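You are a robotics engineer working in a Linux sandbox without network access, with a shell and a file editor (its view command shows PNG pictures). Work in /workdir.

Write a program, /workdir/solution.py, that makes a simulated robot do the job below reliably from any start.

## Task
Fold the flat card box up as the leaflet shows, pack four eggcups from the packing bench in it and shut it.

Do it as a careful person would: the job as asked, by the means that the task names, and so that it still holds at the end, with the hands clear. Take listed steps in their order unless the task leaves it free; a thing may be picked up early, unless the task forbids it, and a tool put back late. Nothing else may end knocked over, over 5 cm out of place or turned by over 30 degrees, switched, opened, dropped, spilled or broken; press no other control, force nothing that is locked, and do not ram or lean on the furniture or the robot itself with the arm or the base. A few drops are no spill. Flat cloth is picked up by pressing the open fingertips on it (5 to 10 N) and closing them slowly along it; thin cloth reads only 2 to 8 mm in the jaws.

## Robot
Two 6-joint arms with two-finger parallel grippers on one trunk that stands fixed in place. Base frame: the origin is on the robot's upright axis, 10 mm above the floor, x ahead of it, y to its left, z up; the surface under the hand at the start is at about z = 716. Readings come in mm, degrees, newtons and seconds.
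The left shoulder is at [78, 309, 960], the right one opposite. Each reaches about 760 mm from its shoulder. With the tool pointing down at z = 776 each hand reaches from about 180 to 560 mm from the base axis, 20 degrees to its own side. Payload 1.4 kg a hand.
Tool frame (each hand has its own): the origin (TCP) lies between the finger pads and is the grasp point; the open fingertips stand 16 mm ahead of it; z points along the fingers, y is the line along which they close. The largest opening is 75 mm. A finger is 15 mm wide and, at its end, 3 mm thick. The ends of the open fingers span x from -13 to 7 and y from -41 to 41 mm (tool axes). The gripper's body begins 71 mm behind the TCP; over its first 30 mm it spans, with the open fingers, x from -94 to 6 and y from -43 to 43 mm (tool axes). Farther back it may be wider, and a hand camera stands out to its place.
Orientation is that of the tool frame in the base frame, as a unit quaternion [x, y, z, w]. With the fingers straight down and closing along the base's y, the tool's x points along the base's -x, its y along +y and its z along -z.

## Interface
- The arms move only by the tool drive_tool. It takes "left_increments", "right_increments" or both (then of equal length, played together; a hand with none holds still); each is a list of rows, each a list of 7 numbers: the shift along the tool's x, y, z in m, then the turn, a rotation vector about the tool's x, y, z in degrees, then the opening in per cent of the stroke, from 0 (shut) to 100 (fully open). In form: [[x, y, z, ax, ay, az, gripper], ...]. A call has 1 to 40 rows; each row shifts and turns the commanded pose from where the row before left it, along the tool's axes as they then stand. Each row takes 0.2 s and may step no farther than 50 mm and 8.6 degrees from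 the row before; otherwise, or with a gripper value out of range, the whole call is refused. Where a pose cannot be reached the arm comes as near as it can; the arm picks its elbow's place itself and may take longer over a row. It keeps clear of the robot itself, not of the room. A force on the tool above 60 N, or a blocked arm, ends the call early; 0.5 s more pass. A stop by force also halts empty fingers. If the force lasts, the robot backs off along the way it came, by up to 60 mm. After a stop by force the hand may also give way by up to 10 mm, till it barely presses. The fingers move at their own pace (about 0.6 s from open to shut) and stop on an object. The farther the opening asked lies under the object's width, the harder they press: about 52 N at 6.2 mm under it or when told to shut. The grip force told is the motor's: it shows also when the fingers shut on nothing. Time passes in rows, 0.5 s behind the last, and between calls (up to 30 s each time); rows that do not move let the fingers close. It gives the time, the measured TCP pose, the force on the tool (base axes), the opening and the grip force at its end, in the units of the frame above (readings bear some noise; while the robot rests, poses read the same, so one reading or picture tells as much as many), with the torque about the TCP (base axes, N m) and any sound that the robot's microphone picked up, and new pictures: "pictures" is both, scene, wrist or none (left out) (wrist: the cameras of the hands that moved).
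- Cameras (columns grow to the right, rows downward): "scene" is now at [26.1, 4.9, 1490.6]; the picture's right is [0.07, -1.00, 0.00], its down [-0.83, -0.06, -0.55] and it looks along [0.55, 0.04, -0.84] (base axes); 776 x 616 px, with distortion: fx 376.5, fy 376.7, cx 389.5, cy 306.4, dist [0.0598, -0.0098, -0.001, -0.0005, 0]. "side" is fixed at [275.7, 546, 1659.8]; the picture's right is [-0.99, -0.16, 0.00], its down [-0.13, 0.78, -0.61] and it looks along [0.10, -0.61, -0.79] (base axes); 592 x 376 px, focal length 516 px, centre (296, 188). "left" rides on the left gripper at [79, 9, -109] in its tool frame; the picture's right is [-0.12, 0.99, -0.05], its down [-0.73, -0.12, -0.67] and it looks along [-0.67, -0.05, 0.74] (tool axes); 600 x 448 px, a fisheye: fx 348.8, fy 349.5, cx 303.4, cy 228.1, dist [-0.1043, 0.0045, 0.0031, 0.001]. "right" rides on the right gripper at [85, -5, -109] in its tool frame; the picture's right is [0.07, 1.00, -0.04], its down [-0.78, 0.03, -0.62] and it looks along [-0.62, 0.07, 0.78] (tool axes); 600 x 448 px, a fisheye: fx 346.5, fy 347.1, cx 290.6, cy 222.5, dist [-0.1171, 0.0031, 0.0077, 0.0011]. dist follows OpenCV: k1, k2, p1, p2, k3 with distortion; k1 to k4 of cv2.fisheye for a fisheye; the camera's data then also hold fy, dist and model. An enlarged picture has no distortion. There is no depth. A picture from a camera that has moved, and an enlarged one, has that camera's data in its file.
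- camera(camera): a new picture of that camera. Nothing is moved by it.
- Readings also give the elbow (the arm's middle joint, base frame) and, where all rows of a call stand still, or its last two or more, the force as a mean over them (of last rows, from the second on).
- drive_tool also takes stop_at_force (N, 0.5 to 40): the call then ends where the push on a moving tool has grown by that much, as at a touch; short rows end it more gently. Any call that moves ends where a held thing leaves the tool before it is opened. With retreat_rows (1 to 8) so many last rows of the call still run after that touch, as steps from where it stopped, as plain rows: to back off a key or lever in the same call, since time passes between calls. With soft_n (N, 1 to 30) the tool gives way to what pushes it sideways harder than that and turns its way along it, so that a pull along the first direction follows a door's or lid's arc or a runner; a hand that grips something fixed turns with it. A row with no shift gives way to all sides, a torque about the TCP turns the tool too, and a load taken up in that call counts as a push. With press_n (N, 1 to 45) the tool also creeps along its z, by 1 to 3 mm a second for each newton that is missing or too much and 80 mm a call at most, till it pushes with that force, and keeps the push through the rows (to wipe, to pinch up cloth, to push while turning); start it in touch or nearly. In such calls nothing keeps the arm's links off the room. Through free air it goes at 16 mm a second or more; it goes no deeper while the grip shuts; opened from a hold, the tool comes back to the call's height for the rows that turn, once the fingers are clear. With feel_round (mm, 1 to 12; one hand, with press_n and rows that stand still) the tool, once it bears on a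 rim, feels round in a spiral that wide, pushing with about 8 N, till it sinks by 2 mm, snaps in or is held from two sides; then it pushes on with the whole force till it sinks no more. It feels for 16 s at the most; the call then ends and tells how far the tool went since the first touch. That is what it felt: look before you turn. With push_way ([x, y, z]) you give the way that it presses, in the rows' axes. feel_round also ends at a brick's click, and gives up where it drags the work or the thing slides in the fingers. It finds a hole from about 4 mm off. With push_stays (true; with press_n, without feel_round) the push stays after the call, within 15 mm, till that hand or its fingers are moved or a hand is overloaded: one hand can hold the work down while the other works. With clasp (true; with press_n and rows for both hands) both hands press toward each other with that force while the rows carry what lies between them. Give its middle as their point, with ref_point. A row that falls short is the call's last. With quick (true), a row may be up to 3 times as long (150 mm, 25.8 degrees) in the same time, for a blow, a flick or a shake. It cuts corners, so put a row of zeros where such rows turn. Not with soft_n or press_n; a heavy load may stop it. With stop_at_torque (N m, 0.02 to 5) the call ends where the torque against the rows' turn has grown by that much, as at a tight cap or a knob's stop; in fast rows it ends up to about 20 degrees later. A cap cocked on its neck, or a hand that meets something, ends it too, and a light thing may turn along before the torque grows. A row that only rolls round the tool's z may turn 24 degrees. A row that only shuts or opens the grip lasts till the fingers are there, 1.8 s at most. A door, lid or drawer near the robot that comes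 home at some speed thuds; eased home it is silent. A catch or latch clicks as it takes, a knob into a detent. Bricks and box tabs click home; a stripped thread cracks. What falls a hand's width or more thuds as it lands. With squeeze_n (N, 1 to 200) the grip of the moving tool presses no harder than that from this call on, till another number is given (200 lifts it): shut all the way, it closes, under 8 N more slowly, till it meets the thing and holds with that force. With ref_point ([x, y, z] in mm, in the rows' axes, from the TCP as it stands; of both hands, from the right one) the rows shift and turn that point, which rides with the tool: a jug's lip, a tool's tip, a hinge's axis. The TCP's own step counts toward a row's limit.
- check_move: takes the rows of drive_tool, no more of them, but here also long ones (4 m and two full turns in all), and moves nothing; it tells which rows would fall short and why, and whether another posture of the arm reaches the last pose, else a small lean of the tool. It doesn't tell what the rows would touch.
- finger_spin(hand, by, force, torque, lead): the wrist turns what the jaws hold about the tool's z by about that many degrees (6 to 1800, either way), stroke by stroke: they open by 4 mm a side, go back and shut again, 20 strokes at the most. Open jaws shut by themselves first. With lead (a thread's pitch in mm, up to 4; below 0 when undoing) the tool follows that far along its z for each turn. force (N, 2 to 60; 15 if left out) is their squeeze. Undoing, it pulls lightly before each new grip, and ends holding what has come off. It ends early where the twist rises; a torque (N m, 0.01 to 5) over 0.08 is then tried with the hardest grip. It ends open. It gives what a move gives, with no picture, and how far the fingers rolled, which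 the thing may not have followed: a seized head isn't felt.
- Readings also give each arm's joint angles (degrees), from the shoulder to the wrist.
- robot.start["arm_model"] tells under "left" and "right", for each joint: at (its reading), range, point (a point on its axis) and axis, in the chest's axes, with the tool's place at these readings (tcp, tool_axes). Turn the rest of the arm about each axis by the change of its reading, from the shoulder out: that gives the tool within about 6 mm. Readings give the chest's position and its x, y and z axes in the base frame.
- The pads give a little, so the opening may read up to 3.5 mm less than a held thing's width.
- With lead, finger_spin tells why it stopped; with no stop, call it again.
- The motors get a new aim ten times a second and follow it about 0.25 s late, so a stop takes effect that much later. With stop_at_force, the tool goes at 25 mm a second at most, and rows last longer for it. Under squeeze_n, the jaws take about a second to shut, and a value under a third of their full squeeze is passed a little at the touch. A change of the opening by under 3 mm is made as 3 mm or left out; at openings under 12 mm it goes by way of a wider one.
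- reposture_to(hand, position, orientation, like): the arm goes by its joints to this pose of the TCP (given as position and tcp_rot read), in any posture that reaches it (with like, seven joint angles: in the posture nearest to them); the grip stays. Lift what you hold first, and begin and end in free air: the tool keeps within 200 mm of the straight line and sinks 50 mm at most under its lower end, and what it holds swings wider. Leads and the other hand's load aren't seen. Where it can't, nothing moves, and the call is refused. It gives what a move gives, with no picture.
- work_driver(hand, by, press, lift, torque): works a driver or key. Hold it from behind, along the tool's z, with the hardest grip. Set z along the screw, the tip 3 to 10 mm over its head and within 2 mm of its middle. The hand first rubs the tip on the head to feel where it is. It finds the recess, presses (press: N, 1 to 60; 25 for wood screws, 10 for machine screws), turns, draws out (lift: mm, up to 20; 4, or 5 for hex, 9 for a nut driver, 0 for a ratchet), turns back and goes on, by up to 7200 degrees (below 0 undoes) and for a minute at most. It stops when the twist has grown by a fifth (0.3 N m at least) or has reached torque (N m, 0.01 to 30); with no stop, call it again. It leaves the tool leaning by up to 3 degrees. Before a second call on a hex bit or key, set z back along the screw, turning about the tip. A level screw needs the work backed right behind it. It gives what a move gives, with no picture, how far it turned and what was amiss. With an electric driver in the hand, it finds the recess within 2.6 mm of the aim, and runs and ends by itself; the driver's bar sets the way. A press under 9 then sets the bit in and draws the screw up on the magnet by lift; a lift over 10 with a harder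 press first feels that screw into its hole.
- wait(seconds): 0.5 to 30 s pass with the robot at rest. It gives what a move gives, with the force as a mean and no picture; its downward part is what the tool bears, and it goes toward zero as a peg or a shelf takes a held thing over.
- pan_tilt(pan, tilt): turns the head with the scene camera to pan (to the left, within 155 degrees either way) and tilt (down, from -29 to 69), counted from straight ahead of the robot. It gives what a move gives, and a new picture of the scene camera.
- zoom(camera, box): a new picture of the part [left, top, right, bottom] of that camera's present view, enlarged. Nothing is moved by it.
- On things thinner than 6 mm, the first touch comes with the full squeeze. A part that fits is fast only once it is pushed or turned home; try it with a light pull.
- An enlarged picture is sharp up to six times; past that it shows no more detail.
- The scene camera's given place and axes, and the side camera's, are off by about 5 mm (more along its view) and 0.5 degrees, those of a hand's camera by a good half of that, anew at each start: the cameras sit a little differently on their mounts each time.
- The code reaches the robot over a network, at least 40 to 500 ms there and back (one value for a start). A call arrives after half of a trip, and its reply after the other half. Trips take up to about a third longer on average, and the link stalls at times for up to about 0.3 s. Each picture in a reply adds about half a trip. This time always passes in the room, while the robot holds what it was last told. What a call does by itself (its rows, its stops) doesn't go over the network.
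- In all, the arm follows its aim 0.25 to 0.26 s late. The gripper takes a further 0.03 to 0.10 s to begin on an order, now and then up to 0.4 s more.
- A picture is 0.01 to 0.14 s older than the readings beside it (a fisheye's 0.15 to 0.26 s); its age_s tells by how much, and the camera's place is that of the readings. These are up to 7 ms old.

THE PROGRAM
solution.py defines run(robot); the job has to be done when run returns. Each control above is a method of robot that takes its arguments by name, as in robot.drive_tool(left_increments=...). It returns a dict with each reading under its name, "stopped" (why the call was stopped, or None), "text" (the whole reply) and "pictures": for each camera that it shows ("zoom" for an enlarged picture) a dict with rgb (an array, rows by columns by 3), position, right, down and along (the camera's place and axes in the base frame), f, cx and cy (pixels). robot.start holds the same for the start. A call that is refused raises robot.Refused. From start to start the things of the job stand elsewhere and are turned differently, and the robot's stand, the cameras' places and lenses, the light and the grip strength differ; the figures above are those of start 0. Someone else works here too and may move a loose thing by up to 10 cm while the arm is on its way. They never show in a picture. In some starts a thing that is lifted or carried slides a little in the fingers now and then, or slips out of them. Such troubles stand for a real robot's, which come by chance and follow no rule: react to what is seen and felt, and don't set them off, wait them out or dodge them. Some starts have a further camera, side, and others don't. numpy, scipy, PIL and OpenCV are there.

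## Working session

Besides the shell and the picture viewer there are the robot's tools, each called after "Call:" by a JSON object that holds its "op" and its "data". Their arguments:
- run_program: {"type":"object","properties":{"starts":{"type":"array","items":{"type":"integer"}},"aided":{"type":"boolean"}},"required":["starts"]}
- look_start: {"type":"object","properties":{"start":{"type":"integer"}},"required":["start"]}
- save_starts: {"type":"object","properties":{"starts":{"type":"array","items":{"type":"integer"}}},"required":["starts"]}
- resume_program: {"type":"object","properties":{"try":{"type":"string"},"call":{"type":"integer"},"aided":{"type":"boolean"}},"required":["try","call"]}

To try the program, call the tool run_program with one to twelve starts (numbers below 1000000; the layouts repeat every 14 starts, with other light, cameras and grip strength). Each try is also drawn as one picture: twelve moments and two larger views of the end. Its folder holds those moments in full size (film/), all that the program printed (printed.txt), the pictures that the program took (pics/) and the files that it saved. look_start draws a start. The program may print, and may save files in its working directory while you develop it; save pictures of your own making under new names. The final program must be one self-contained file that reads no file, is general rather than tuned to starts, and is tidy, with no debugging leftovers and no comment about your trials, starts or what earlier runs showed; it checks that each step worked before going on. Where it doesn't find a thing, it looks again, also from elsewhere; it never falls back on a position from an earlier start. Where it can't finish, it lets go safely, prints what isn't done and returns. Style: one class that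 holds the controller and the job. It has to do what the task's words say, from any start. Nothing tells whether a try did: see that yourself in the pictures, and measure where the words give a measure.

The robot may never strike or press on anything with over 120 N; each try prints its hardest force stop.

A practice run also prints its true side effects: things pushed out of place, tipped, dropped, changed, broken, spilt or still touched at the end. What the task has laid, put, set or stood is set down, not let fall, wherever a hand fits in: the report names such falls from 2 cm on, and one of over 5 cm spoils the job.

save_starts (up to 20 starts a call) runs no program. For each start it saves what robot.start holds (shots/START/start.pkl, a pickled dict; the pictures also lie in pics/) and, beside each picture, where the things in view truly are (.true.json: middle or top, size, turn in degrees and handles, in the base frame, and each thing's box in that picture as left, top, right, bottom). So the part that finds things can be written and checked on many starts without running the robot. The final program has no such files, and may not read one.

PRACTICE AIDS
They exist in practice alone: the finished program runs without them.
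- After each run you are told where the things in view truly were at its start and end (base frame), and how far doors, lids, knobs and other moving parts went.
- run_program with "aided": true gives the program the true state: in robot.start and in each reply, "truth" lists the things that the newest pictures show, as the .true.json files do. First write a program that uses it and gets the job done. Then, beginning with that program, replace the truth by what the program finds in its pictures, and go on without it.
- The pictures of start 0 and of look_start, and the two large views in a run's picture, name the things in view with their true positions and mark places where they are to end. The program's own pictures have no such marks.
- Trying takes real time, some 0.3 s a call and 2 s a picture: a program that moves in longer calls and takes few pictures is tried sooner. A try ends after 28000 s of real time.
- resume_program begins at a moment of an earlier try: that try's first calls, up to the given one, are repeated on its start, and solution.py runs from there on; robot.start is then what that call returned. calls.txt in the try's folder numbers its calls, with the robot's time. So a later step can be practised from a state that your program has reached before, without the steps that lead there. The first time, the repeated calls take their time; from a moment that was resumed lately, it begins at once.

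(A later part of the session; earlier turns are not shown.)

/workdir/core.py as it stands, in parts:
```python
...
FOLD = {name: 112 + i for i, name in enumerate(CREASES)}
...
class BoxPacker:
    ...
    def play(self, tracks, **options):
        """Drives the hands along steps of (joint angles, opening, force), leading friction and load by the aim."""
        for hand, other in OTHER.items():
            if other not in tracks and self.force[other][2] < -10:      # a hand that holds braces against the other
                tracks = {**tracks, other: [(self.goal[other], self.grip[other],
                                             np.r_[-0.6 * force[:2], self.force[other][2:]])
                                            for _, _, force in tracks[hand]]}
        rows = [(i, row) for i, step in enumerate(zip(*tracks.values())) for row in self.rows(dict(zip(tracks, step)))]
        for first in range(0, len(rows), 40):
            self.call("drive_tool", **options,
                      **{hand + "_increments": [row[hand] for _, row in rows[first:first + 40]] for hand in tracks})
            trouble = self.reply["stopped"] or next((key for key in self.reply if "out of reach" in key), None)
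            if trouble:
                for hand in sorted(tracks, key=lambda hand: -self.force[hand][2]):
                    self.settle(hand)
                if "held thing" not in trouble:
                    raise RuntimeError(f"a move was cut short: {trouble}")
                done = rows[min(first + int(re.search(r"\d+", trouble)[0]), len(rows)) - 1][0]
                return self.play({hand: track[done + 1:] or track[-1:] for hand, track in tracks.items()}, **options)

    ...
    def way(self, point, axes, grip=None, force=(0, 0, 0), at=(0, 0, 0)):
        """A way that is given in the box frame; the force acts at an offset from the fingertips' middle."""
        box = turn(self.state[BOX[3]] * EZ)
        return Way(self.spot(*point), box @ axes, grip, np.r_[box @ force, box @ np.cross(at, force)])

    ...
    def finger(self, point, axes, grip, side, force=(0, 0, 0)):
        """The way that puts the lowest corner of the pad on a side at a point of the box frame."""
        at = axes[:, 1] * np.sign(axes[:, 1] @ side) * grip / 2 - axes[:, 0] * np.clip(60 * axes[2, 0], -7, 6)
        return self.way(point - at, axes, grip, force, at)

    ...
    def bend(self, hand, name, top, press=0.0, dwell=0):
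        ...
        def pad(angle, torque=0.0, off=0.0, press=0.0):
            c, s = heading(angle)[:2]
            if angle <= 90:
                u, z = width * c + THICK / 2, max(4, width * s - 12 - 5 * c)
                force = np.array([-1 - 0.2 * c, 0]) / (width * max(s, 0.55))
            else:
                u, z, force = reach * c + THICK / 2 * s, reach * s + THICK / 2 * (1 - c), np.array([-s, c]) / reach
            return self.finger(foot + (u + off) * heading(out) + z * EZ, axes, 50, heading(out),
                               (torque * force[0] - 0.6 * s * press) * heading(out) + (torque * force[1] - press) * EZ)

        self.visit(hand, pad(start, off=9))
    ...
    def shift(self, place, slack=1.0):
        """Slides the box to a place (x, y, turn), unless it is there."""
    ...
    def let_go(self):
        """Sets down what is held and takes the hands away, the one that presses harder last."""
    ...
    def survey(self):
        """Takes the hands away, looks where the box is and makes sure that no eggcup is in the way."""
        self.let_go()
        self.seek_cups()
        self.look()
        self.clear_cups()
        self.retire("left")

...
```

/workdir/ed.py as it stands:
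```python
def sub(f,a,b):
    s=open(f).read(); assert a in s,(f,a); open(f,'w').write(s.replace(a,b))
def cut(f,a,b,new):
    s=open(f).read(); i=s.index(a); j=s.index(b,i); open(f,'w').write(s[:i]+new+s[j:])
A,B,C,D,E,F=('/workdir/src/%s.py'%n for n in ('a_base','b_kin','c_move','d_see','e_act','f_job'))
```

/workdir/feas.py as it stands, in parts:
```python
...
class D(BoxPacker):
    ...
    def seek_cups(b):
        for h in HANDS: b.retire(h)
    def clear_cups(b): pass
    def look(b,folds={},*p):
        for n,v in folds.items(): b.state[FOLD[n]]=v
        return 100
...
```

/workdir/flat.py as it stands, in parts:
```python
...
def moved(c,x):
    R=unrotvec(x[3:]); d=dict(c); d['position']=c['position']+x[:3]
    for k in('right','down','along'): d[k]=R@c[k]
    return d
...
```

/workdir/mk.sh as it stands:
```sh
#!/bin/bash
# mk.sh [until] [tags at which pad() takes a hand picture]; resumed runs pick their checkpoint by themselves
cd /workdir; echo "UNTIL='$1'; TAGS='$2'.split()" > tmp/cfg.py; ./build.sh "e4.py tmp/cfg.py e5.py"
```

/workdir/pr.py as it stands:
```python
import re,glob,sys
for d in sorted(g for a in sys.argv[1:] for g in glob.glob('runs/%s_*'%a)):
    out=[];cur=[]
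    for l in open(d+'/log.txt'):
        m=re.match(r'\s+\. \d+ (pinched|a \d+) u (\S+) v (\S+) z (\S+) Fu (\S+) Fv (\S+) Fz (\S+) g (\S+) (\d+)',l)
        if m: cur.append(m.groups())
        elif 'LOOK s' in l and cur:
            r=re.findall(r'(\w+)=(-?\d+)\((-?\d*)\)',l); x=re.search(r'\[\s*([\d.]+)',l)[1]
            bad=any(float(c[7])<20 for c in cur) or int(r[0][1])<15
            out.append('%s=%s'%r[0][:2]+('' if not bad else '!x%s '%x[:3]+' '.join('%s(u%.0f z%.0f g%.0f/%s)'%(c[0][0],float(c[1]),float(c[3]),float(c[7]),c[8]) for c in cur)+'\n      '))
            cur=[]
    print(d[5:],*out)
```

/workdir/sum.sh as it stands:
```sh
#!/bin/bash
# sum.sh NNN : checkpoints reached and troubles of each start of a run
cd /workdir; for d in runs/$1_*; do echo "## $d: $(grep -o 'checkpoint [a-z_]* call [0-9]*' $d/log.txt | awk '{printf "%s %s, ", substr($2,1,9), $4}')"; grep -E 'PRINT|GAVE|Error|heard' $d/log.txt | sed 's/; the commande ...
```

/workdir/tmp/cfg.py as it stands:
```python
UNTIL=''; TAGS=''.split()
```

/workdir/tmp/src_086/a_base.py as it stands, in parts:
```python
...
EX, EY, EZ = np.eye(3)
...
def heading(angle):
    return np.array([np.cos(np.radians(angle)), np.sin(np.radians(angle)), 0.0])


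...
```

Call:
{"op": "resume_program", "data": {"try": "086_start150", "call": 446, "aided": true}}

```text
start 150: the program ran to its end; ended at 1224 s after 50 calls; force stops 0; side effects: the hand isn't clear of cup box; picture: runs/089_start150/film.png
truly, at the start (base frame, mm): flat card box middle [518.0, -193.0, 729.0], turned 147.0 degrees; eggcup middle [341.0, 7.0, 745.0], turned -51.0 degrees; flat card box inside top [517.0, -194.0, 730.0], turned 147.0 degrees; eggcup middle [386.0, 183.0, 745.0], turned 73.0 degrees; eggcup middle [398.0, 111.0, 745.0], turned -124.0 degrees; eggcup middle [501.0, 56.0, 745.0], turned 161.0 degrees; flat card box right back ear middle [368.0, -230.0, 729.0], turned to 0.0 degrees (shut 90.0, open 0.0); flat card box right side middle [428.0, -135.0, 729.0], turned to -0.0 degrees (shut 90.0, open 0.0); flat card box right lid wing middle [317.0, -329.0, 729.0], turned to 0.0 degrees (shut 90.0, open 0.0); flat card box back wall middle [458.0, -288.0, 729.0], turned to -0.0 degrees (shut 90.0, open 0.0); flat card box right front ear middle [488.0, -40.0, 729.0], turned to -0.0 degrees (shut 90.0, open 0.0); flat card box lid middle [400.0, -378.0, 729.0], turned to 0.0 degrees (shut 90.0, open 0.0); flat card box front wall middle [578.0, -98.0, 729.0], turned to -0.0 degrees (shut 90.0, open 0.0); flat card box inner wall middle [609.0, -50.0, 729.0], turned to -0.0 degrees (shut 90.0, open 0.0); flat card box wall top middle [594.0, -74.0, 729.0], turned to -0.0 degrees (shut 90.0, open 0.0); flat card box lid flap middle [345.0, -464.0, 729.0], turned to 0.0 degrees (shut 90.0, open 0.0)
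truly, at the end (base frame, mm): flat card box middle [389.0, -8.0, 729.0], turned 178.0 degrees; eggcup middle [601.0, 293.0, 745.0], turned -168.0 degrees; eggcup middle [597.0, 215.0, 745.0], turned -109.0 degrees; eggcup middle [621.0, 136.0, 745.0], turned 73.0 degrees; eggcup middle [663.0, 347.0, 745.0], turned 24.0 degrees; flat card box right front ear middle [340.0, 77.0, 754.0], turned to 89.6 degrees (shut 90.0, open 0.0); flat card box wall top middle [392.0, 75.0, 780.0], turned to 80.4 degrees (shut 90.0, open 0.0); flat card box inner wall middle [391.0, 72.0, 756.0], turned to 98.7 degrees (shut 90.0, open 0.0); flat card box right side middle [307.0, -5.0, 754.0], turned to 90.2 degrees (shut 90.0, open 0.0); flat card box front wall middle [392.0, 79.0, 754.0], turned to 89.5 degrees (shut 90.0, open 0.0); flat card box left front ear middle [444.0, 73.0, 754.0], turned to 89.6 degrees (shut 90.0, open 0.0); flat card box right back ear middle [333.0, -92.0, 754.0], turned to 84.6 degrees (shut 90.0, open 0.0); flat card box left side middle [470.0, -11.0, 754.0], turned to 89.9 degrees (shut 90.0, open 0.0); flat card box left back ear middle [439.0, -97.0, 754.0], turned to 82.5 degrees (shut 90.0, open 0.0); flat card box back wall middle [385.0, -120.0, 729.0], turned to -0.0 degrees (shut 90.0, open 0.0); flat card box lid middle [381.0, -227.0, 729.0], turned to 0.0 degrees (shut 90.0, open 0.0)
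truly, parts that move: flat card box right back ear turns from 90 (shut) to 0 (open) degrees: 0 at the start, 0 to 84.7 on the way, 84.6 at the end; flat card box right side turns from 90 (shut) to 0 (open) degrees: -0 at the start, -0 to 90.2 on the way, 90.2 at the end; flat card box right lid wing turns from 90 (shut) to 0 (open) degrees: 0 at the start, 0 to 0 on the way, 0 at the end; flat card box back wall turns from 90 (shut) to 0 (open) degrees: -0 at the start, -1.6 to 0.1 on the way, -0 at the end; flat card box right front ear turns from 90 (shut) to 0 (open) degrees: -0 at the start, -0 to 90 on the way, 89.6 at the end; flat card box lid turns from 90 (shut) to 0 (open) degrees: 0 at the start, 0 to 0 on the way, 0 at the end; flat card box front wall turns from 90 (shut) to 0 (open) degrees: -0 at the start, -0 to 90.6 on the way, 89.5 at the end; flat card box inner wall turns from 90 (shut) to 0 (open) degrees: -0 at the start, -0 to 136.1 on the way, 98.7 at the end
```

```bash
cd /workdir; sed 's/T\[[^]]*\]//' runs/089_start150/log.txt | tr -s ' ' | sed -n '/ ch /p;/ s 0 /,$p'
```

```text
 ch raise_front 10
 ch crease_hem 30
 . 472 s 0 u 31.4 v -14 z 73.6 Fu -3.3 Fv -1.5 Fz -1.0 g 47.0 0 front=54.0 rim=1.5 inner=50.6 FFE=86.4 NFE=81.9 FS=86.3 NS=82.1
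 . 474 s 4 u -19.6 v -7 z 49.5 Fu -1.5 Fv -1.8 Fz -6.5 g 28.7 4 front=78.6 rim=6.4 inner=109.3 FFE=88.2 NFE=88.2 FS=86.1 NS=86.0
 . 477 shut u -15.5 v -8 z 27.2 Fu 0.7 Fv -1.0 Fz -5.9 g 14.5 26 front=90.5 rim=31.2 inner=131.3 FFE=89.9 NFE=89.9 FS=89.2 NS=89.2
 . 480 shut u -14.7 v -7 z 17.2 Fu 0.6 Fv -0.9 Fz -5.2 g 13.3 27 front=90.6 rim=41.3 inner=128.4 FFE=90.0 NFE=90.0 FS=89.6 NS=89.7
 . 483 shut u -10.5 v -5 z 11.0 Fu 0.9 Fv -0.6 Fz -3.9 g 9.3 26 front=90.6 rim=53.6 inner=124.3 FFE=90.0 NFE=90.0 FS=89.9 NS=90.0
 !! gap 7 trunk 62
 !! gap 9 trunk 62
 . 487 stop u -10.0 v 36 z 4.6 Fu 0.6 Fv -0.5 Fz -8.2 g 0.0 39 front=90.5 rim=58.3 inner=121.1 FFE=90.0 NFE=90.0 FS=90.0 NS=90.1
 . 487 left u -8.4 v -5 z 10.8 Fu 0.6 Fv -0.6 Fz -4.0 g 8.4 30 front=90.5 rim=58.3 inner=121.1 FFE=90.0 NFE=90.0 FS=90.0 NS=90.1
 !! gap 8 trunk 62
 . 491 10 u -6.8 v 22 z 56.1 Fu 0.1 Fv -0.1 Fz -7.5 g 0.0 35 front=90.5 rim=54.5 inner=121.1 FFE=90.0 NFE=90.0 FS=90.0 NS=90.1
 >> 492 heard: click, click
 . 493 push 7 u -6.5 v 36 z 9.4 Fu 2.6 Fv -0.4 Fz 0.5 g 0.0 39 front=89.6 rim=80.5 inner=99.9 FFE=89.6 NFE=89.6 FS=89.9 NS=90.2
 . 494 40 u -11.4 v 26 z 46.7 Fu 2.9 Fv 3.3 Fz -22.2 g 0.0 35 front=89.6 rim=80.5 inner=99.9 FFE=89.6 NFE=89.6 FS=89.9 NS=90.2
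 . 496 off u -6.3 v 22 z 86.3 Fu 0.7 Fv 0.6 Fz 1.5 g 0.0 34 front=89.5 rim=80.4 inner=98.7 FFE=89.6 NFE=89.6 FS=89.9 NS=90.2
```

```bash
cd /workdir && ./mk.sh; ./py feas.py 398,-5,0 370,-5,0; E=358 ./py feas.py 398,-5,0;  cat > tmp/ed1.py <<'EOF'
from ed import *
sub(C,'-0.6 * force[:2]','-0.85 * force[:2]')
sub(E,'''            return self.finger(foot + (u + off) * heading(out) + z * EZ, axes, 50, heading(out),
                               (torque * force[0] - 0.6 * s * press) * heading(out) + (torque * force[1] - press) * EZ)
''','''            push = (torque * force[0] - 0.6 * s * press) * heading(out) + (torque * force[1] - press) * EZ
            return self.finger(foot + (u + off) * heading(out) + z * EZ, axes, 50, heading(out),
                               push + 0.3 * abs(push[0]) * EY)           # toward the holding hand, not to turn the box
''')
EOF
./py tmp/ed1.py; ./mk.sh; ./py feas.py 398,-5,0 370,-5,0; E=358 ./py feas.py 398,-5,0; grep -n "^GIVE\|^STIFF\|^FLEX\|^MOMENT\|^PRESS\|^KEEP\|^RAISED\|^SAFE" src/a_base.py
```

```text
398.0 -5.0 0.0 prise:AIM24 prise:AIM24 prise:-1t prise:AIM12 prise:AIM12 view:AIM26 view:AIM25 hold:1x
370.0 -5.0 0.0 prise:-4t prise:AIM2 prise:AIM25 prise:AIM25 prise:AIM2 prise:AIM25 prise:AIM25 prise:-4t prise:AIM5 prise:AIM26 prise:AIM26 prise:AIM5 prise:AIM26 prise:AIM26 hold:1x
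398.0 -5.0 0.0 view:AIM26 view:AIM25
398.0 -5.0 0.0 prise:AIM24 prise:AIM24 prise:-1t prise:AIM12 prise:AIM12 view:AIM26 view:AIM25 hold:1x
370.0 -5.0 0.0 prise:-4t prise:AIM2 prise:AIM25 prise:AIM25 prise:AIM2 prise:AIM25 prise:AIM25 prise:-4t prise:AIM5 prise:AIM26 prise:AIM26 prise:AIM5 prise:AIM26 prise:AIM26 hold:1x
398.0 -5.0 0.0 view:AIM26 view:AIM25
23:STIFFNESS = np.radians([80, 80, 80, 10, 10, 10]) * 1000  # N mm per degree
24:FLEX = np.array([0.03, 0.03, 0.06, 0.45, 0.55, 0.55]) / 1000  # degrees per N mm that the readings don't show
25:GIVE = (22.0, 183.0)                                     # the most that a joint and the tool are made to give way
31:SAFE = 75.0                                              # the height at which a hand clears all things
32:PRESS = 35.0
33:MOMENT, KEEP = 145.0, 0.55
64:RAISED = 11                                              # the angle from which on a finger gets behind a panel
```

```bash
cd /workdir && cat > tmp/ed1.py <<'EOF'
from ed import *
sub(F,'''        """Takes the hands away, looks where the box is and makes sure that no eggcup is in the way."""
        self.let_go()
        self.seek_cups()
        self.look()
        self.clear_cups()
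''','''        """Takes the hands away and puts the eggcups and the box back if they have been moved."""
        self.seek_cups()
        self.look()
        self.clear_cups()
        if max(self.state[FOLD["near side"]], self.state[FOLD["far side"]]) > 46:
            self.shift(self.home, 2)
''')
EOF
./py tmp/ed1.py; ./mk.sh; ./py feas.py 398,-5,0
```

```text
398.0 -5.0 0.0 prise:AIM24 prise:AIM24 prise:-1t prise:AIM12 prise:AIM12 view:AIM26 view:AIM25 hold:1x
```

Call:
{"op": "run_program", "data": {"starts": [151,155,156,157,158,159,160,164], "aided": true}}

```text
start 151: the program ran to its end; ended at 1595 s after 619 calls; force stops 0; side effects: none; picture: runs/090_start151/film.png
truly, at the start (base frame, mm): flat card box middle [537.0, -54.0, 730.0], turned 161.0 degrees; eggcup middle [539.0, 188.0, 746.0], turned 175.0 degrees; flat card box inside top [536.0, -56.0, 731.0], turned 161.0 degrees; eggcup middle [382.0, 289.0, 746.0], turned 95.0 degrees; eggcup middle [336.0, 107.0, 746.0], turned 27.0 degrees; eggcup middle [458.0, 208.0, 746.0], turned 155.0 degrees; flat card box right back ear middle [400.0, -126.0, 730.0], turned to 0.0 degrees (shut 90.0, open 0.0); flat card box right lid wing middle [374.0, -234.0, 730.0], turned to 0.0 degrees (shut 90.0, open 0.0); flat card box right side middle [435.0, -20.0, 730.0], turned to -0.0 degrees (shut 90.0, open 0.0); flat card box back wall middle [501.0, -160.0, 730.0], turned to -0.0 degrees (shut 90.0, open 0.0); flat card box lid middle [466.0, -262.0, 730.0], turned to 0.0 degrees (shut 90.0, open 0.0); flat card box right front ear middle [472.0, 87.0, 730.0], turned to -0.0 degrees (shut 90.0, open 0.0); flat card box lid flap middle [434.0, -359.0, 730.0], turned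 to 0.0 degrees (shut 90.0, open 0.0); flat card box inner wall middle [591.0, 107.0, 730.0], turned to -0.0 degrees (shut 90.0, open 0.0); flat card box left back ear middle [602.0, -194.0, 730.0], turned to 0.0 degrees (shut 90.0, open 0.0); flat card box front wall middle [573.0, 52.0, 730.0], turned to -0.0 degrees (shut 90.0, open 0.0)
truly, at the end (base frame, mm): flat card box middle [398.0, 1.0, 730.0], turned -177.0 degrees; eggcup middle [435.0, 36.0, 749.0], turned -167.0 degrees; flat card box inside top [398.0, -1.0, 731.0], turned -177.0 degrees; eggcup middle [438.0, -32.0, 749.0], turned 173.0 degrees; eggcup middle [365.0, -35.0, 749.0], turned 98.0 degrees; eggcup middle [362.0, 32.0, 749.0], turned 60.0 degrees; folded green t-shirt middle [386.0, 804.0, 758.0]; folded green t-shirt middle [394.0, 804.0, 738.0]
truly, parts that move: flat card box right back ear turns from 90 (shut) to 0 (open) degrees: 0 at the start, -68.2 to 147.2 on the way, 89.5 at the end; flat card box right lid wing turns from 90 (shut) to 0 (open) degrees: 0 at the start, 0 to 172 on the way, 94.5 at the end; flat card box right side turns from 90 (shut) to 0 (open) degrees: -0 at the start, -0 to 157.7 on the way, 89.7 at the end; flat card box back wall turns from 90 (shut) to 0 (open) degrees: -0 at the start, -1.3 to 90.5 on the way, 87.7 at the end; flat card box lid turns from 90 (shut) to 0 (open) degrees: 0 at the start, -2.2 to 94.7 on the way, 94.6 at the end; flat card box right front ear turns from 90 (shut) to 0 (open) degrees: -0 at the start, -68.2 to 148.5 on the way, 89.6 at the end; flat card box lid flap turns from 90 (shut) to 0 (open) degrees: 0 at the start, 0 to 113.3 on the way, 85.1 at the end; flat card box inner wall turns from 90 (shut) to 0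 (open) degrees: -0 at the start, -0 to 129.8 on the way, 90.3 at the end

start 155: the program ran to its end; ended at 1532 s after 597 calls; force stops 0; side effects: none; picture: runs/090_start155/film.png
truly, at the start (base frame, mm): flat card box middle [502.0, -292.0, 727.0], turned 178.0 degrees; eggcup middle [479.0, 212.0, 742.0], turned 57.0 degrees; flat card box inside top [502.0, -293.0, 729.0], turned 178.0 degrees; eggcup middle [606.0, 88.0, 742.0], turned -120.0 degrees; eggcup middle [367.0, 42.0, 742.0], turned 15.0 degrees; eggcup middle [595.0, -27.0, 742.0], turned 171.0 degrees; flat card box right front ear middle [399.0, -175.0, 727.0], turned to -0.0 degrees (shut 90.0, open 0.0); flat card box right side middle [395.0, -288.0, 727.0], turned to -0.0 degrees (shut 90.0, open 0.0); flat card box wall top middle [507.0, -151.0, 727.0], turned to -0.0 degrees (shut 90.0, open 0.0); flat card box inner wall middle [508.0, -122.0, 727.0], turned to -0.0 degrees (shut 90.0, open 0.0); flat card box front wall middle [506.0, -179.0, 727.0], turned to -0.0 degrees (shut 90.0, open 0.0); flat card box right back ear middle [391.0, -399.0, 727.0], turned to 0.0 degrees (shut 90.0, open 0.0); flat card box left front ear middle [613.0, -183.0, 727.0], turned to -0.0 degrees (shut 90.0, open 0.0); flat card box back wall middle [498.0, -404.0, 727.0], turned to -0.0 degrees (shut 90.0, open 0.0); paperweight middle [333.0, 810.0, 772.0], turned 12.0 degrees; flat card box left side middle [609.0, -296.0, 727.0], turned to -0.0 degrees (shut 90.0, open 0.0)
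truly, at the end (base frame, mm): flat card box middle [408.0, -12.0, 727.0], turned -180.0 degrees; eggcup middle [445.0, 18.0, 745.0], turned -159.0 degrees; flat card box inside top [408.0, -14.0, 729.0], turned -180.0 degrees; eggcup middle [447.0, -49.0, 745.0], turned 74.0 degrees; eggcup middle [369.0, 18.0, 745.0], turned 56.0 degrees; eggcup middle [373.0, -50.0, 745.0], turned -104.0 degrees; folded green t-shirt middle [283.0, 816.0, 755.0]; paperweight middle [333.0, 810.0, 772.0], turned 12.0 degrees; folded green t-shirt middle [291.0, 812.0, 735.0]
truly, parts that move: flat card box right front ear turns from 90 (shut) to 0 (open) degrees: -0 at the start, -69.4 to 146.1 on the way, 89.6 at the end; flat card box right side turns from 90 (shut) to 0 (open) degrees: -0 at the start, -0 to 158.1 on the way, 89.6 at the end; flat card box wall top turns from 90 (shut) to 0 (open) degrees: -0 at the start, -0 to 88 on the way, 86.9 at the end; flat card box inner wall turns from 90 (shut) to 0 (open) degrees: -0 at the start, -0 to 131.2 on the way, 92.3 at the end; flat card box front wall turns from 90 (shut) to 0 (open) degrees: -0 at the start, -0.1 to 90.6 on the way, 89.4 at the end; flat card box right back ear turns from 90 (shut) to 0 (open) degrees: 0 at the start, -69.3 to 148 on the way, 89.5 at the end; flat card box left front ear turns from 90 (shut) to 0 (open) degrees: -0 at the start, -63.5 to 147.3 on the way, 89.6 at the end; flat card box back wall turns from 90 (shut) to 0 (open) degrees: -0 at the start, -1.5 to 90.5 on the way, 88.7 at the end

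start 156: the program ran to its end; ended at 1507 s after 594 calls; force stops 0; side effects: none; picture: runs/090_start156/film.png
truly, at the start (base frame, mm): flat card box middle [516.0, -275.0, 723.0], turned -163.0 degrees; eggcup middle [452.0, 43.0, 738.0], turned 128.0 degrees; flat card box inside top [516.0, -276.0, 724.0], turned -163.0 degrees; eggcup middle [344.0, 107.0, 738.0], turned 99.0 degrees; eggcup middle [565.0, 139.0, 738.0], turned -137.0 degrees; eggcup middle [380.0, -12.0, 738.0], turned -2.0 degrees; flat card box right front ear middle [380.0, -199.0, 723.0], turned to -0.0 degrees (shut 90.0, open 0.0); flat card box right side middle [413.0, -307.0, 723.0], turned to -0.0 degrees (shut 90.0, open 0.0); flat card box wall top middle [474.0, -140.0, 723.0], turned to -0.0 degrees (shut 90.0, open 0.0); flat card box front wall middle [482.0, -168.0, 723.0], turned to -0.0 degrees (shut 90.0, open 0.0); flat card box inner wall middle [465.0, -113.0, 723.0], turned to -0.0 degrees (shut 90.0, open 0.0); flat card box right back ear middle [447.0, -413.0, 723.0], turned to 0.0 degrees (shut 90.0, open 0.0); flat card box left front ear middle [584.0, -135.0, 723.0], turned to -0.0 degrees (shut 90.0, open 0.0); flat card box left side middle [618.0, -243.0, 723.0], turned to -0.0 degrees (shut 90.0, open 0.0); flat card box back wall middle [549.0, -382.0, 723.0], turned to -0.0 degrees (shut 90.0, open 0.0); flat card box left back ear middle [651.0, -350.0, 723.0], turned to 0.0 degrees (shut 90.0, open 0.0)
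truly, at the end (base frame, mm): flat card box middle [389.0, -11.0, 723.0], turned 177.0 degrees; eggcup middle [354.0, -45.0, 741.0], turned -120.0 degrees; eggcup middle [428.0, 19.0, 741.0], turned 158.0 degrees; eggcup middle [423.0, -50.0, 741.0], turned 43.0 degrees; eggcup middle [354.0, 24.0, 741.0], turned 130.0 degrees; paperweight middle [301.0, 673.0, 767.0], turned -51.0 degrees; folded green t-shirt middle [284.0, 720.0, 751.0]; folded green t-shirt middle [284.0, 711.0, 731.0]
truly, parts that move: flat card box right front ear turns from 90 (shut) to 0 (open) degrees: -0 at the start, -68.9 to 146.7 on the way, 89.6 at the end; flat card box right side turns from 90 (shut) to 0 (open) degrees: -0 at the start, -0 to 157.9 on the way, 89.7 at the end; flat card box wall top turns from 90 (shut) to 0 (open) degrees: -0 at the start, -0.3 to 81.3 on the way, 79.9 at the end; flat card box front wall turns from 90 (shut) to 0 (open) degrees: -0 at the start, -0.1 to 90.6 on the way, 89.5 at the end; flat card box inner wall turns from 90 (shut) to 0 (open) degrees: -0 at the start, -0 to 129.8 on the way, 99.2 at the end; flat card box right back ear turns from 90 (shut) to 0 (open) degrees: 0 at the start, -68.9 to 148.7 on the way, 89.7 at the end; flat card box left front ear turns from 90 (shut) to 0 (open) degrees: -0 at the start, -54.4 to 147 on the way, 89.6 at the end; flat card box left side turns from 90 (shut) to 0 (open) degrees: -0 at the start, -0 to 154.7 on the way, 89.6 at the end

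start 157: the program ran to its end; ended at 1115 s after 455 calls; force stops 0; side effects: cup box hangs over the edge; picture: runs/090_start157/film.png
truly, at the start (base frame, mm): flat card box middle [494.0, -183.0, 720.0], turned -155.0 degrees; eggcup middle [444.0, 238.0, 736.0], turned 50.0 degrees; flat card box inside top [494.0, -184.0, 722.0], turned -155.0 degrees; eggcup middle [379.0, 94.0, 736.0], turned 10.0 degrees; eggcup middle [639.0, 196.0, 736.0], turned -111.0 degrees; eggcup middle [530.0, 103.0, 736.0], turned -171.0 degrees; flat card box right front ear middle [349.0, -126.0, 720.0], turned to -0.0 degrees (shut 90.0, open 0.0); flat card box right side middle [397.0, -228.0, 720.0], turned to -0.0 degrees (shut 90.0, open 0.0); flat card box front wall middle [446.0, -81.0, 720.0], turned to -0.0 degrees (shut 90.0, open 0.0); flat card box wall top middle [434.0, -55.0, 720.0], turned to -0.0 degrees (shut 90.0, open 0.0); flat card box inner wall middle [422.0, -29.0, 720.0], turned to -0.0 degrees (shut 90.0, open 0.0); flat card box right back ear middle [444.0, -329.0, 720.0], turned to 0.0 degrees (shut 90.0, open 0.0); flat card box back wall middle [541.0, -285.0, 720.0], turned to -0.0 degrees (shut 90.0, open 0.0); flat card box left front ear middle [543.0, -36.0, 720.0], turned to -0.0 degrees (shut 90.0, open 0.0); flat card box left side middle [591.0, -137.0, 720.0], turned to -0.0 degrees (shut 90.0, open 0.0); paperweight middle [292.0, 732.0, 764.0], turned -45.0 degrees
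truly, at the end (base frame, mm): flat card box middle [362.0, 28.0, 720.0], turned 149.0 degrees; eggcup middle [406.0, 379.0, 736.0], turned -141.0 degrees; flat card box inside top [361.0, 27.0, 722.0], turned 149.0 degrees; eggcup middle [484.0, 356.0, 736.0], turned 80.0 degrees; eggcup middle [329.0, 379.0, 736.0], turned 55.0 degrees; eggcup middle [639.0, 196.0, 736.0], turned -111.0 degrees; flat card box lid flap middle [197.0, -246.0, 727.0], turned to 18.9 degrees (shut 90.0, open 0.0)
truly, parts that move: flat card box right front ear turns from 90 (shut) to 0 (open) degrees: -0 at the start, -68.1 to 146.3 on the way, 66.6 at the end; flat card box right side turns from 90 (shut) to 0 (open) degrees: -0 at the start, -0 to 157.8 on the way, 73.9 at the end; flat card box front wall turns from 90 (shut) to 0 (open) degrees: -0 at the start, -0.1 to 90.6 on the way, 37.4 at the end; flat card box wall top turns from 90 (shut) to 0 (open) degrees: -0 at the start, -0.2 to 71.4 on the way, 29.3 at the end; flat card box inner wall turns from 90 (shut) to 0 (open) degrees: -0 at the start, -0 to 125.9 on the way, 57.8 at the end; flat card box right back ear turns from 90 (shut) to 0 (open) degrees: 0 at the start, -68.1 to 147.2 on the way, 84.6 at the end; flat card box back wall turns from 90 (shut) to 0 (open) degrees: -0 at the start, -3.4 to 0.2 on the way, 0.2 at the end; flat card box left front ear turns from 90 (shut) to 0 (open) degrees: -0 at the start, -55.6 to 145.9 on the way, 83.9 at the end

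start 158: the program ran to its end; ended at 1473 s after 596 calls; force stops 0; side effects: none; picture: runs/090_start158/film.png
truly, at the start (base frame, mm): flat card box middle [351.0, -161.0, 718.0], turned 171.0 degrees; eggcup middle [532.0, 34.0, 735.0], turned -174.0 degrees; flat card box inside top [351.0, -163.0, 720.0], turned 171.0 degrees; eggcup middle [316.0, 134.0, 735.0], turned 69.0 degrees; eggcup middle [448.0, 103.0, 735.0], turned 138.0 degrees; eggcup middle [262.0, 31.0, 735.0], turned -32.0 degrees; flat card box back wall middle [334.0, -272.0, 718.0], turned to -0.0 degrees (shut 90.0, open 0.0); flat card box left back ear middle [440.0, -288.0, 718.0], turned to 0.0 degrees (shut 90.0, open 0.0); flat card box left side middle [457.0, -178.0, 718.0], turned to -0.0 degrees (shut 90.0, open 0.0); flat card box lid middle [317.0, -378.0, 718.0], turned to 0.0 degrees (shut 90.0, open 0.0); flat card box left lid wing middle [412.0, -396.0, 718.0], turned to 0.0 degrees (shut 90.0, open 0.0); flat card box inner wall middle [377.0, 7.0, 718.0], turned to -0.0 degrees (shut 90.0, open 0.0); flat card box right back ear middle [228.0, -255.0, 718.0], turned to 0.0 degrees (shut 90.0, open 0.0); flat card box wall top middle [373.0, -22.0, 718.0], turned to -0.0 degrees (shut 90.0, open 0.0); flat card box right front ear middle [263.0, -33.0, 718.0], turned to -0.0 degrees (shut 90.0, open 0.0); flat card box right side middle [245.0, -144.0, 718.0], turned to -0.0 degrees (shut 90.0, open 0.0)
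truly, at the end (base frame, mm): flat card box middle [385.0, -7.0, 718.0], turned 179.0 degrees; eggcup middle [423.0, 26.0, 738.0], turned -144.0 degrees; flat card box inside top [385.0, -8.0, 720.0], turned 179.0 degrees; eggcup middle [422.0, -43.0, 738.0], turned 166.0 degrees; eggcup middle [354.0, 24.0, 738.0], turned 98.0 degrees; eggcup middle [350.0, -44.0, 738.0], turned 37.0 degrees; paperweight middle [307.0, 731.0, 763.0], turned -19.0 degrees; folded green t-shirt middle [267.0, 758.0, 746.0]; folded green t-shirt middle [271.0, 751.0, 726.0]; saucer middle [519.0, 743.0, 729.0], turned -32.0 degrees
truly, parts that move: flat card box back wall turns from 90 (shut) to 0 (open) degrees: -0 at the start, -0.9 to 90.5 on the way, 87.7 at the end; flat card box left back ear turns from 90 (shut) to 0 (open) degrees: 0 at the start, -57.3 to 148 on the way, 89.5 at the end; flat card box left side turns from 90 (shut) to 0 (open) degrees: -0 at the start, -0 to 154.4 on the way, 89.1 at the end; flat card box lid turns from 90 (shut) to 0 (open) degrees: 0 at the start, -2.5 to 94.7 on the way, 94.6 at the end; flat card box left lid wing turns from 90 (shut) to 0 (open) degrees: 0 at the start, 0 to 172 on the way, 93.5 at the end; flat card box inner wall turns from 90 (shut) to 0 (open) degrees: -0 at the start, -0.1 to 124.4 on the way, 92.4 at the end; flat card box right back ear turns from 90 (shut) to 0 (open) degrees: 0 at the start, -27.9 to 149.7 on the way, 89.5 at the end; flat card box wall top turns from 90 (shut) to 0 (open) degrees: -0 at the start, -0 to 88.2 on the way, 86.8 at the end

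start 159: the program ran to its end; ended at 1592 s after 585 calls; force stops 0; side effects: none; picture: runs/090_start159/film.png
truly, at the start (base frame, mm): flat card box middle [358.0, -174.0, 717.0], turned -148.0 degrees; eggcup middle [311.0, 59.0, 733.0], turned -15.0 degrees; flat card box inside top [359.0, -175.0, 718.0], turned -148.0 degrees; eggcup middle [422.0, 51.0, 733.0], turned 126.0 degrees; eggcup middle [281.0, 148.0, 733.0], turned 67.0 degrees; eggcup middle [370.0, 160.0, 733.0], turned -125.0 degrees; flat card box left side middle [449.0, -117.0, 717.0], turned to -0.0 degrees (shut 90.0, open 0.0); flat card box front wall middle [299.0, -78.0, 717.0], turned to -0.0 degrees (shut 90.0, open 0.0); flat card box right side middle [267.0, -230.0, 717.0], turned to 0.0 degrees (shut 90.0, open 0.0); flat card box back wall middle [417.0, -269.0, 717.0], turned to -0.0 degrees (shut 90.0, open 0.0); flat card box wall top middle [284.0, -54.0, 717.0], turned to -0.0 degrees (shut 90.0, open 0.0); flat card box left front ear middle [390.0, -22.0, 717.0], turned to -0.0 degrees (shut 90.0, open 0.0); flat card box right front ear middle [208.0, -134.0, 717.0], turned to -0.0 degrees (shut 90.0, open 0.0); flat card box left back ear middle [508.0, -212.0, 717.0], turned to 0.0 degrees (shut 90.0, open 0.0); flat card box inner wall middle [269.0, -29.0, 717.0], turned to -0.0 degrees (shut 90.0, open 0.0); flat card box right back ear middle [326.0, -325.0, 717.0], turned to 0.0 degrees (shut 90.0, open 0.0)
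truly, at the end (base frame, mm): flat card box middle [377.0, -10.0, 717.0], turned 179.0 degrees; eggcup middle [416.0, 21.0, 736.0], turned 161.0 degrees; flat card box inside top [377.0, -12.0, 718.0], turned 179.0 degrees; eggcup middle [415.0, -48.0, 736.0], turned -79.0 degrees; eggcup middle [341.0, -45.0, 736.0], turned 29.0 degrees; eggcup middle [343.0, 25.0, 736.0], turned 140.0 degrees; folded green t-shirt middle [143.0, 785.0, 745.0]; folded green t-shirt middle [151.0, 783.0, 725.0]; saucer middle [428.0, 740.0, 728.0], turned 53.0 degrees
truly, parts that move: flat card box left side turns from 90 (shut) to 0 (open) degrees: -0 at the start, -0 to 146.8 on the way, 89 at the end; flat card box front wall turns from 90 (shut) to 0 (open) degrees: -0 at the start, -0.1 to 90.6 on the way, 89.5 at the end; flat card box right side turns from 90 (shut) to 0 (open) degrees: 0 at the start, 0 to 158.6 on the way, 89.7 at the end; flat card box back wall turns from 90 (shut) to 0 (open) degrees: -0 at the start, -1.2 to 90.5 on the way, 87.7 at the end; flat card box wall top turns from 90 (shut) to 0 (open) degrees: -0 at the start, -0 to 84.5 on the way, 83.7 at the end; flat card box left front ear turns from 90 (shut) to 0 (open) degrees: -0 at the start, -27.9 to 147.3 on the way, 89.6 at the end; flat card box right front ear turns from 90 (shut) to 0 (open) degrees: -0 at the start, -71.1 to 145.8 on the way, 89.6 at the end; flat card box left back ear turns from 90 (shut) to 0 (open) degrees: 0 at the start, -27.9 to 159.8 on the way, 89.6 at the end

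start 160: the program ran to its end; ended at 1459 s after 571 calls; force stops 0; side effects: none; picture: runs/090_start160/film.png
truly, at the start (base frame, mm): flat card box middle [439.0, -276.0, 720.0], turned -158.0 degrees; eggcup middle [508.0, -35.0, 735.0], turned 118.0 degrees; flat card box inside top [439.0, -278.0, 722.0], turned -158.0 degrees; eggcup middle [390.0, 91.0, 735.0], turned 72.0 degrees; eggcup middle [507.0, 83.0, 735.0], turned -160.0 degrees; eggcup middle [368.0, -44.0, 735.0], turned -20.0 degrees; flat card box right front ear middle [297.0, -213.0, 720.0], turned to -0.0 degrees (shut 90.0, open 0.0); flat card box right side middle [339.0, -317.0, 720.0], turned to -0.0 degrees (shut 90.0, open 0.0); flat card box front wall middle [396.0, -172.0, 720.0], turned to -0.0 degrees (shut 90.0, open 0.0); flat card box wall top middle [385.0, -146.0, 720.0], turned to -0.0 degrees (shut 90.0, open 0.0); flat card box inner wall middle [374.0, -119.0, 720.0], turned to -0.0 degrees (shut 90.0, open 0.0); paperweight middle [355.0, 709.0, 765.0], turned -6.0 degrees; flat card box right back ear middle [382.0, -420.0, 720.0], turned to 0.0 degrees (shut 90.0, open 0.0); flat card box left front ear middle [495.0, -131.0, 720.0], turned to -0.0 degrees (shut 90.0, open 0.0); folded green t-shirt middle [309.0, 727.0, 748.0]; flat card box back wall middle [481.0, -380.0, 720.0], turned to -0.0 degrees (shut 90.0, open 0.0)
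truly, at the end (base frame, mm): flat card box middle [384.0, -3.0, 720.0], turned 178.0 degrees; eggcup middle [350.0, -39.0, 738.0], turned 179.0 degrees; flat card box inside top [384.0, -5.0, 722.0], turned 178.0 degrees; eggcup middle [425.0, 26.0, 738.0], turned -130.0 degrees; eggcup middle [421.0, -43.0, 738.0], turned 103.0 degrees; eggcup middle [353.0, 27.0, 738.0], turned 42.0 degrees; paperweight middle [355.0, 709.0, 765.0], turned -6.0 degrees; folded green t-shirt middle [309.0, 727.0, 748.0]; folded green t-shirt middle [315.0, 721.0, 728.0]
truly, parts that move: flat card box right front ear turns from 90 (shut) to 0 (open) degrees: -0 at the start, -69.5 to 149.6 on the way, 89.6 at the end; flat card box right side turns from 90 (shut) to 0 (open) degrees: -0 at the start, -0 to 158.1 on the way, 89.5 at the end; flat card box front wall turns from 90 (shut) to 0 (open) degrees: -0 at the start, -0.2 to 90.6 on the way, 89.5 at the end; flat card box wall top turns from 90 (shut) to 0 (open) degrees: -0 at the start, -0.6 to 85.9 on the way, 84.9 at the end; flat card box inner wall turns from 90 (shut) to 0 (open) degrees: -0 at the start, -0 to 129 on the way, 94.3 at the end; flat card box right back ear turns from 90 (shut) to 0 (open) degrees: 0 at the start, -69.4 to 148.4 on the way, 89.6 at the end; flat card box left front ear turns from 90 (shut) to 0 (open) degrees: -0 at the start, -54.6 to 146.2 on the way, 89.6 at the end; flat card box back wall turns from 90 (shut) to 0 (open) degrees: -0 at the start, -1.2 to 90.5 on the way, 89.4 at the end

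start 164: the program ran to its end; ended at 1499 s after 606 calls; force stops 0; side effects: none; picture: runs/090_start164/film.png
truly, at the start (base frame, mm): flat card box middle [518.0, -193.0, 729.0], turned 147.0 degrees; eggcup middle [341.0, 7.0, 745.0], turned -51.0 degrees; flat card box inside top [517.0, -194.0, 730.0], turned 147.0 degrees; eggcup middle [386.0, 183.0, 745.0], turned 73.0 degrees; eggcup middle [398.0, 111.0, 745.0], turned -124.0 degrees; eggcup middle [501.0, 56.0, 745.0], turned 161.0 degrees; flat card box right back ear middle [368.0, -230.0, 729.0], turned to 0.0 degrees (shut 90.0, open 0.0); flat card box right side middle [428.0, -135.0, 729.0], turned to -0.0 degrees (shut 90.0, open 0.0); flat card box back wall middle [458.0, -288.0, 729.0], turned to -0.0 degrees (shut 90.0, open 0.0); flat card box right lid wing middle [317.0, -329.0, 729.0], turned to 0.0 degrees (shut 90.0, open 0.0); flat card box right front ear middle [488.0, -40.0, 729.0], turned to -0.0 degrees (shut 90.0, open 0.0); flat card box lid middle [400.0, -378.0, 729.0], turned to 0.0 degrees (shut 90.0, open 0.0); flat card box front wall middle [578.0, -98.0, 729.0], turned to -0.0 degrees (shut 90.0, open 0.0); flat card box left back ear middle [548.0, -345.0, 729.0], turned to 0.0 degrees (shut 90.0, open 0.0); flat card box wall top middle [594.0, -74.0, 729.0], turned to -0.0 degrees (shut 90.0, open 0.0); flat card box left side middle [609.0, -250.0, 729.0], turned to -0.0 degrees (shut 90.0, open 0.0)
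truly, at the end (base frame, mm): flat card box middle [343.0, -104.0, 729.0], turned -127.0 degrees; eggcup middle [443.0, 39.0, 745.0], turned -168.0 degrees; flat card box inside top [345.0, -105.0, 730.0], turned -127.0 degrees; eggcup middle [427.0, -17.0, 745.0], turned -42.0 degrees; eggcup middle [358.0, -64.0, 748.0], turned 101.0 degrees; eggcup middle [369.0, 47.0, 745.0], turned 22.0 degrees; folded green t-shirt middle [274.0, 749.0, 757.0]; paperweight middle [323.0, 753.0, 774.0], turned 21.0 degrees; folded green t-shirt middle [282.0, 746.0, 737.0]; flat card box right lid wing middle [474.0, -296.0, 765.0], turned to 94.0 degrees (shut 90.0, open 0.0)
truly, parts that move: flat card box right back ear turns from 90 (shut) to 0 (open) degrees: 0 at the start, -70.2 to 145.8 on the way, 83.9 at the end; flat card box right side turns from 90 (shut) to 0 (open) degrees: -0 at the start, -0 to 158.3 on the way, 89.2 at the end; flat card box back wall turns from 90 (shut) to 0 (open) degrees: -0 at the start, -1.1 to 79.4 on the way, 8.3 at the end; flat card box right lid wing turns from 90 (shut) to 0 (open) degrees: 0 at the start, 0 to 172 on the way, 94 at the end; flat card box right front ear turns from 90 (shut) to 0 (open) degrees: -0 at the start, -70.3 to 141.1 on the way, 89.6 at the end; flat card box lid turns from 90 (shut) to 0 (open) degrees: 0 at the start, -2.3 to 9 on the way, -2.2 at the end; flat card box front wall turns from 90 (shut) to 0 (open) degrees: -0 at the start, -0.1 to 90.6 on the way, 89.5 at the end; flat card box left back ear turns from 90 (shut) to 0 (open) degrees: 0 at the start, -26.1 to 146 on the way, 81.9 at the end
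```

```bash
cd /workdir; ./sum.sh 090 8; ./py pr.py 090 | grep ^090 | cut -c1-110
```

```text
## runs/090_start151: get_ready 82, fetch_bla 140, gauge_arm 192, break_cre 309, raise_sid 368, tuck_ears 424, fold_fron 461, fold_back 490, fold_lid 549, lift_lid 552, pack 599, shut 619, 
 1 >> 459 heard: click, click
## runs/090_start155: get_ready 71, fetch_bla 129, gauge_arm 181, break_cre 273, raise_sid 344, tuck_ears 400, fold_fron 439, fold_back 468, fold_lid 527, lift_lid 530, pack 577, shut 597, 
 1 >> 437 heard: click, click
## runs/090_start156: get_ready 82, fetch_bla 140, gauge_arm 192, break_cre 284, raise_sid 345, tuck_ears 409, fold_fron 446, fold_back 465, fold_lid 524, lift_lid 527, pack 574, shut 594, 
 1 >> 444 heard: click, click
## runs/090_start157: get_ready 70, fetch_bla 128, gauge_arm 180, break_cre 273, raise_sid 345, tuck_ears 401, 
 1 trying to raise the front wall and roll the inner wall into its slots: the tabs have not clicked into their slots @ ['fold_front']
 2 trying to raise the front wall and roll the inner wall into its slots: the box is not to be seen @ ['fold_front', 'look', 'seek_box']
 1 GAVE UP fold_front
## runs/090_start158: get_ready 90, fetch_bla 134, gauge_arm 186, break_cre 292, raise_sid 352, tuck_ears 408, fold_fron 448, fold_back 467, fold_lid 526, lift_lid 529, pack 576, shut 596, 
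 1 >> 446 heard: click, click
## runs/090_start159: get_ready 81, fetch_bla 139, gauge_arm 191, break_cre 288, raise_sid 326, tuck_ears 394, fold_fron 434, fold_back 453, fold_lid 513, lift_lid 516, pack 563, shut 585, 
 1 >> 432 heard: click, click
## runs/090_start160: get_ready 82, fetch_bla 140, gauge_arm 192, break_cre 289, raise_sid 328, tuck_ears 384, fold_fron 421, fold_back 440, fold_lid 501, lift_lid 504, pack 551, shut 571, 
 1 >> 419 heard: click, click
## runs/090_start164: get_ready 79, fetch_bla 137, gauge_arm 189, break_cre 296, raise_sid 335, tuck_ears 409, fold_fron 446, fold_back 465, fold_lid 524, lift_lid 527, pack 587, 
 1 >> 444 heard: click, click
 1 trying to shut the lid: left hand out of reach, approached as far as the arm can @ ['shut', 'bring_lid', 'visit', 'swing', 'play', 'play']
 2 trying to shut the lid: left hand out of reach, approached as far as the arm can @ ['shut', 'bring_lid', 'visit', 'move', 'play', 'play']
 1 GAVE UP shut
090_start151 NS=17!x533 p(u58 z-6 g64/17) a(u19 z4 g19/0) p(u58 z-6 g64/14) a(u41 z33 g47/17)
090_start155 NS=21 NS=35 NS=68 inner=23 FS=21 FW=22 flap=25
090_start156 NS=17 NS=30 NS=64!x512 p(u49 z-2 g66/7) a(u-2 z12 g17/6)
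090_start157 NS=16 NS=30 NS=67!x490 p(u52 z-6 g66/7) a(u-2 z9 g14/5)
090_start158 FS=22 FS=50 inner=24 FW=23 flap=23 NS=24 NW=23
090_start159 FS=22 FS=40 FS=82!x341 p(u34 z-2 g65/5) a(u-11 z15 g14/6)
090_start160 NS=20 NS=33 NS=79!x447 p(u50 z-1 g69/6) a(u-6 z14 g13/5)
090_start164 NS=25 NS=40 NS=80!x512 p(u42 z-6 g66/10) a(u-9 z15 g20/6)
```

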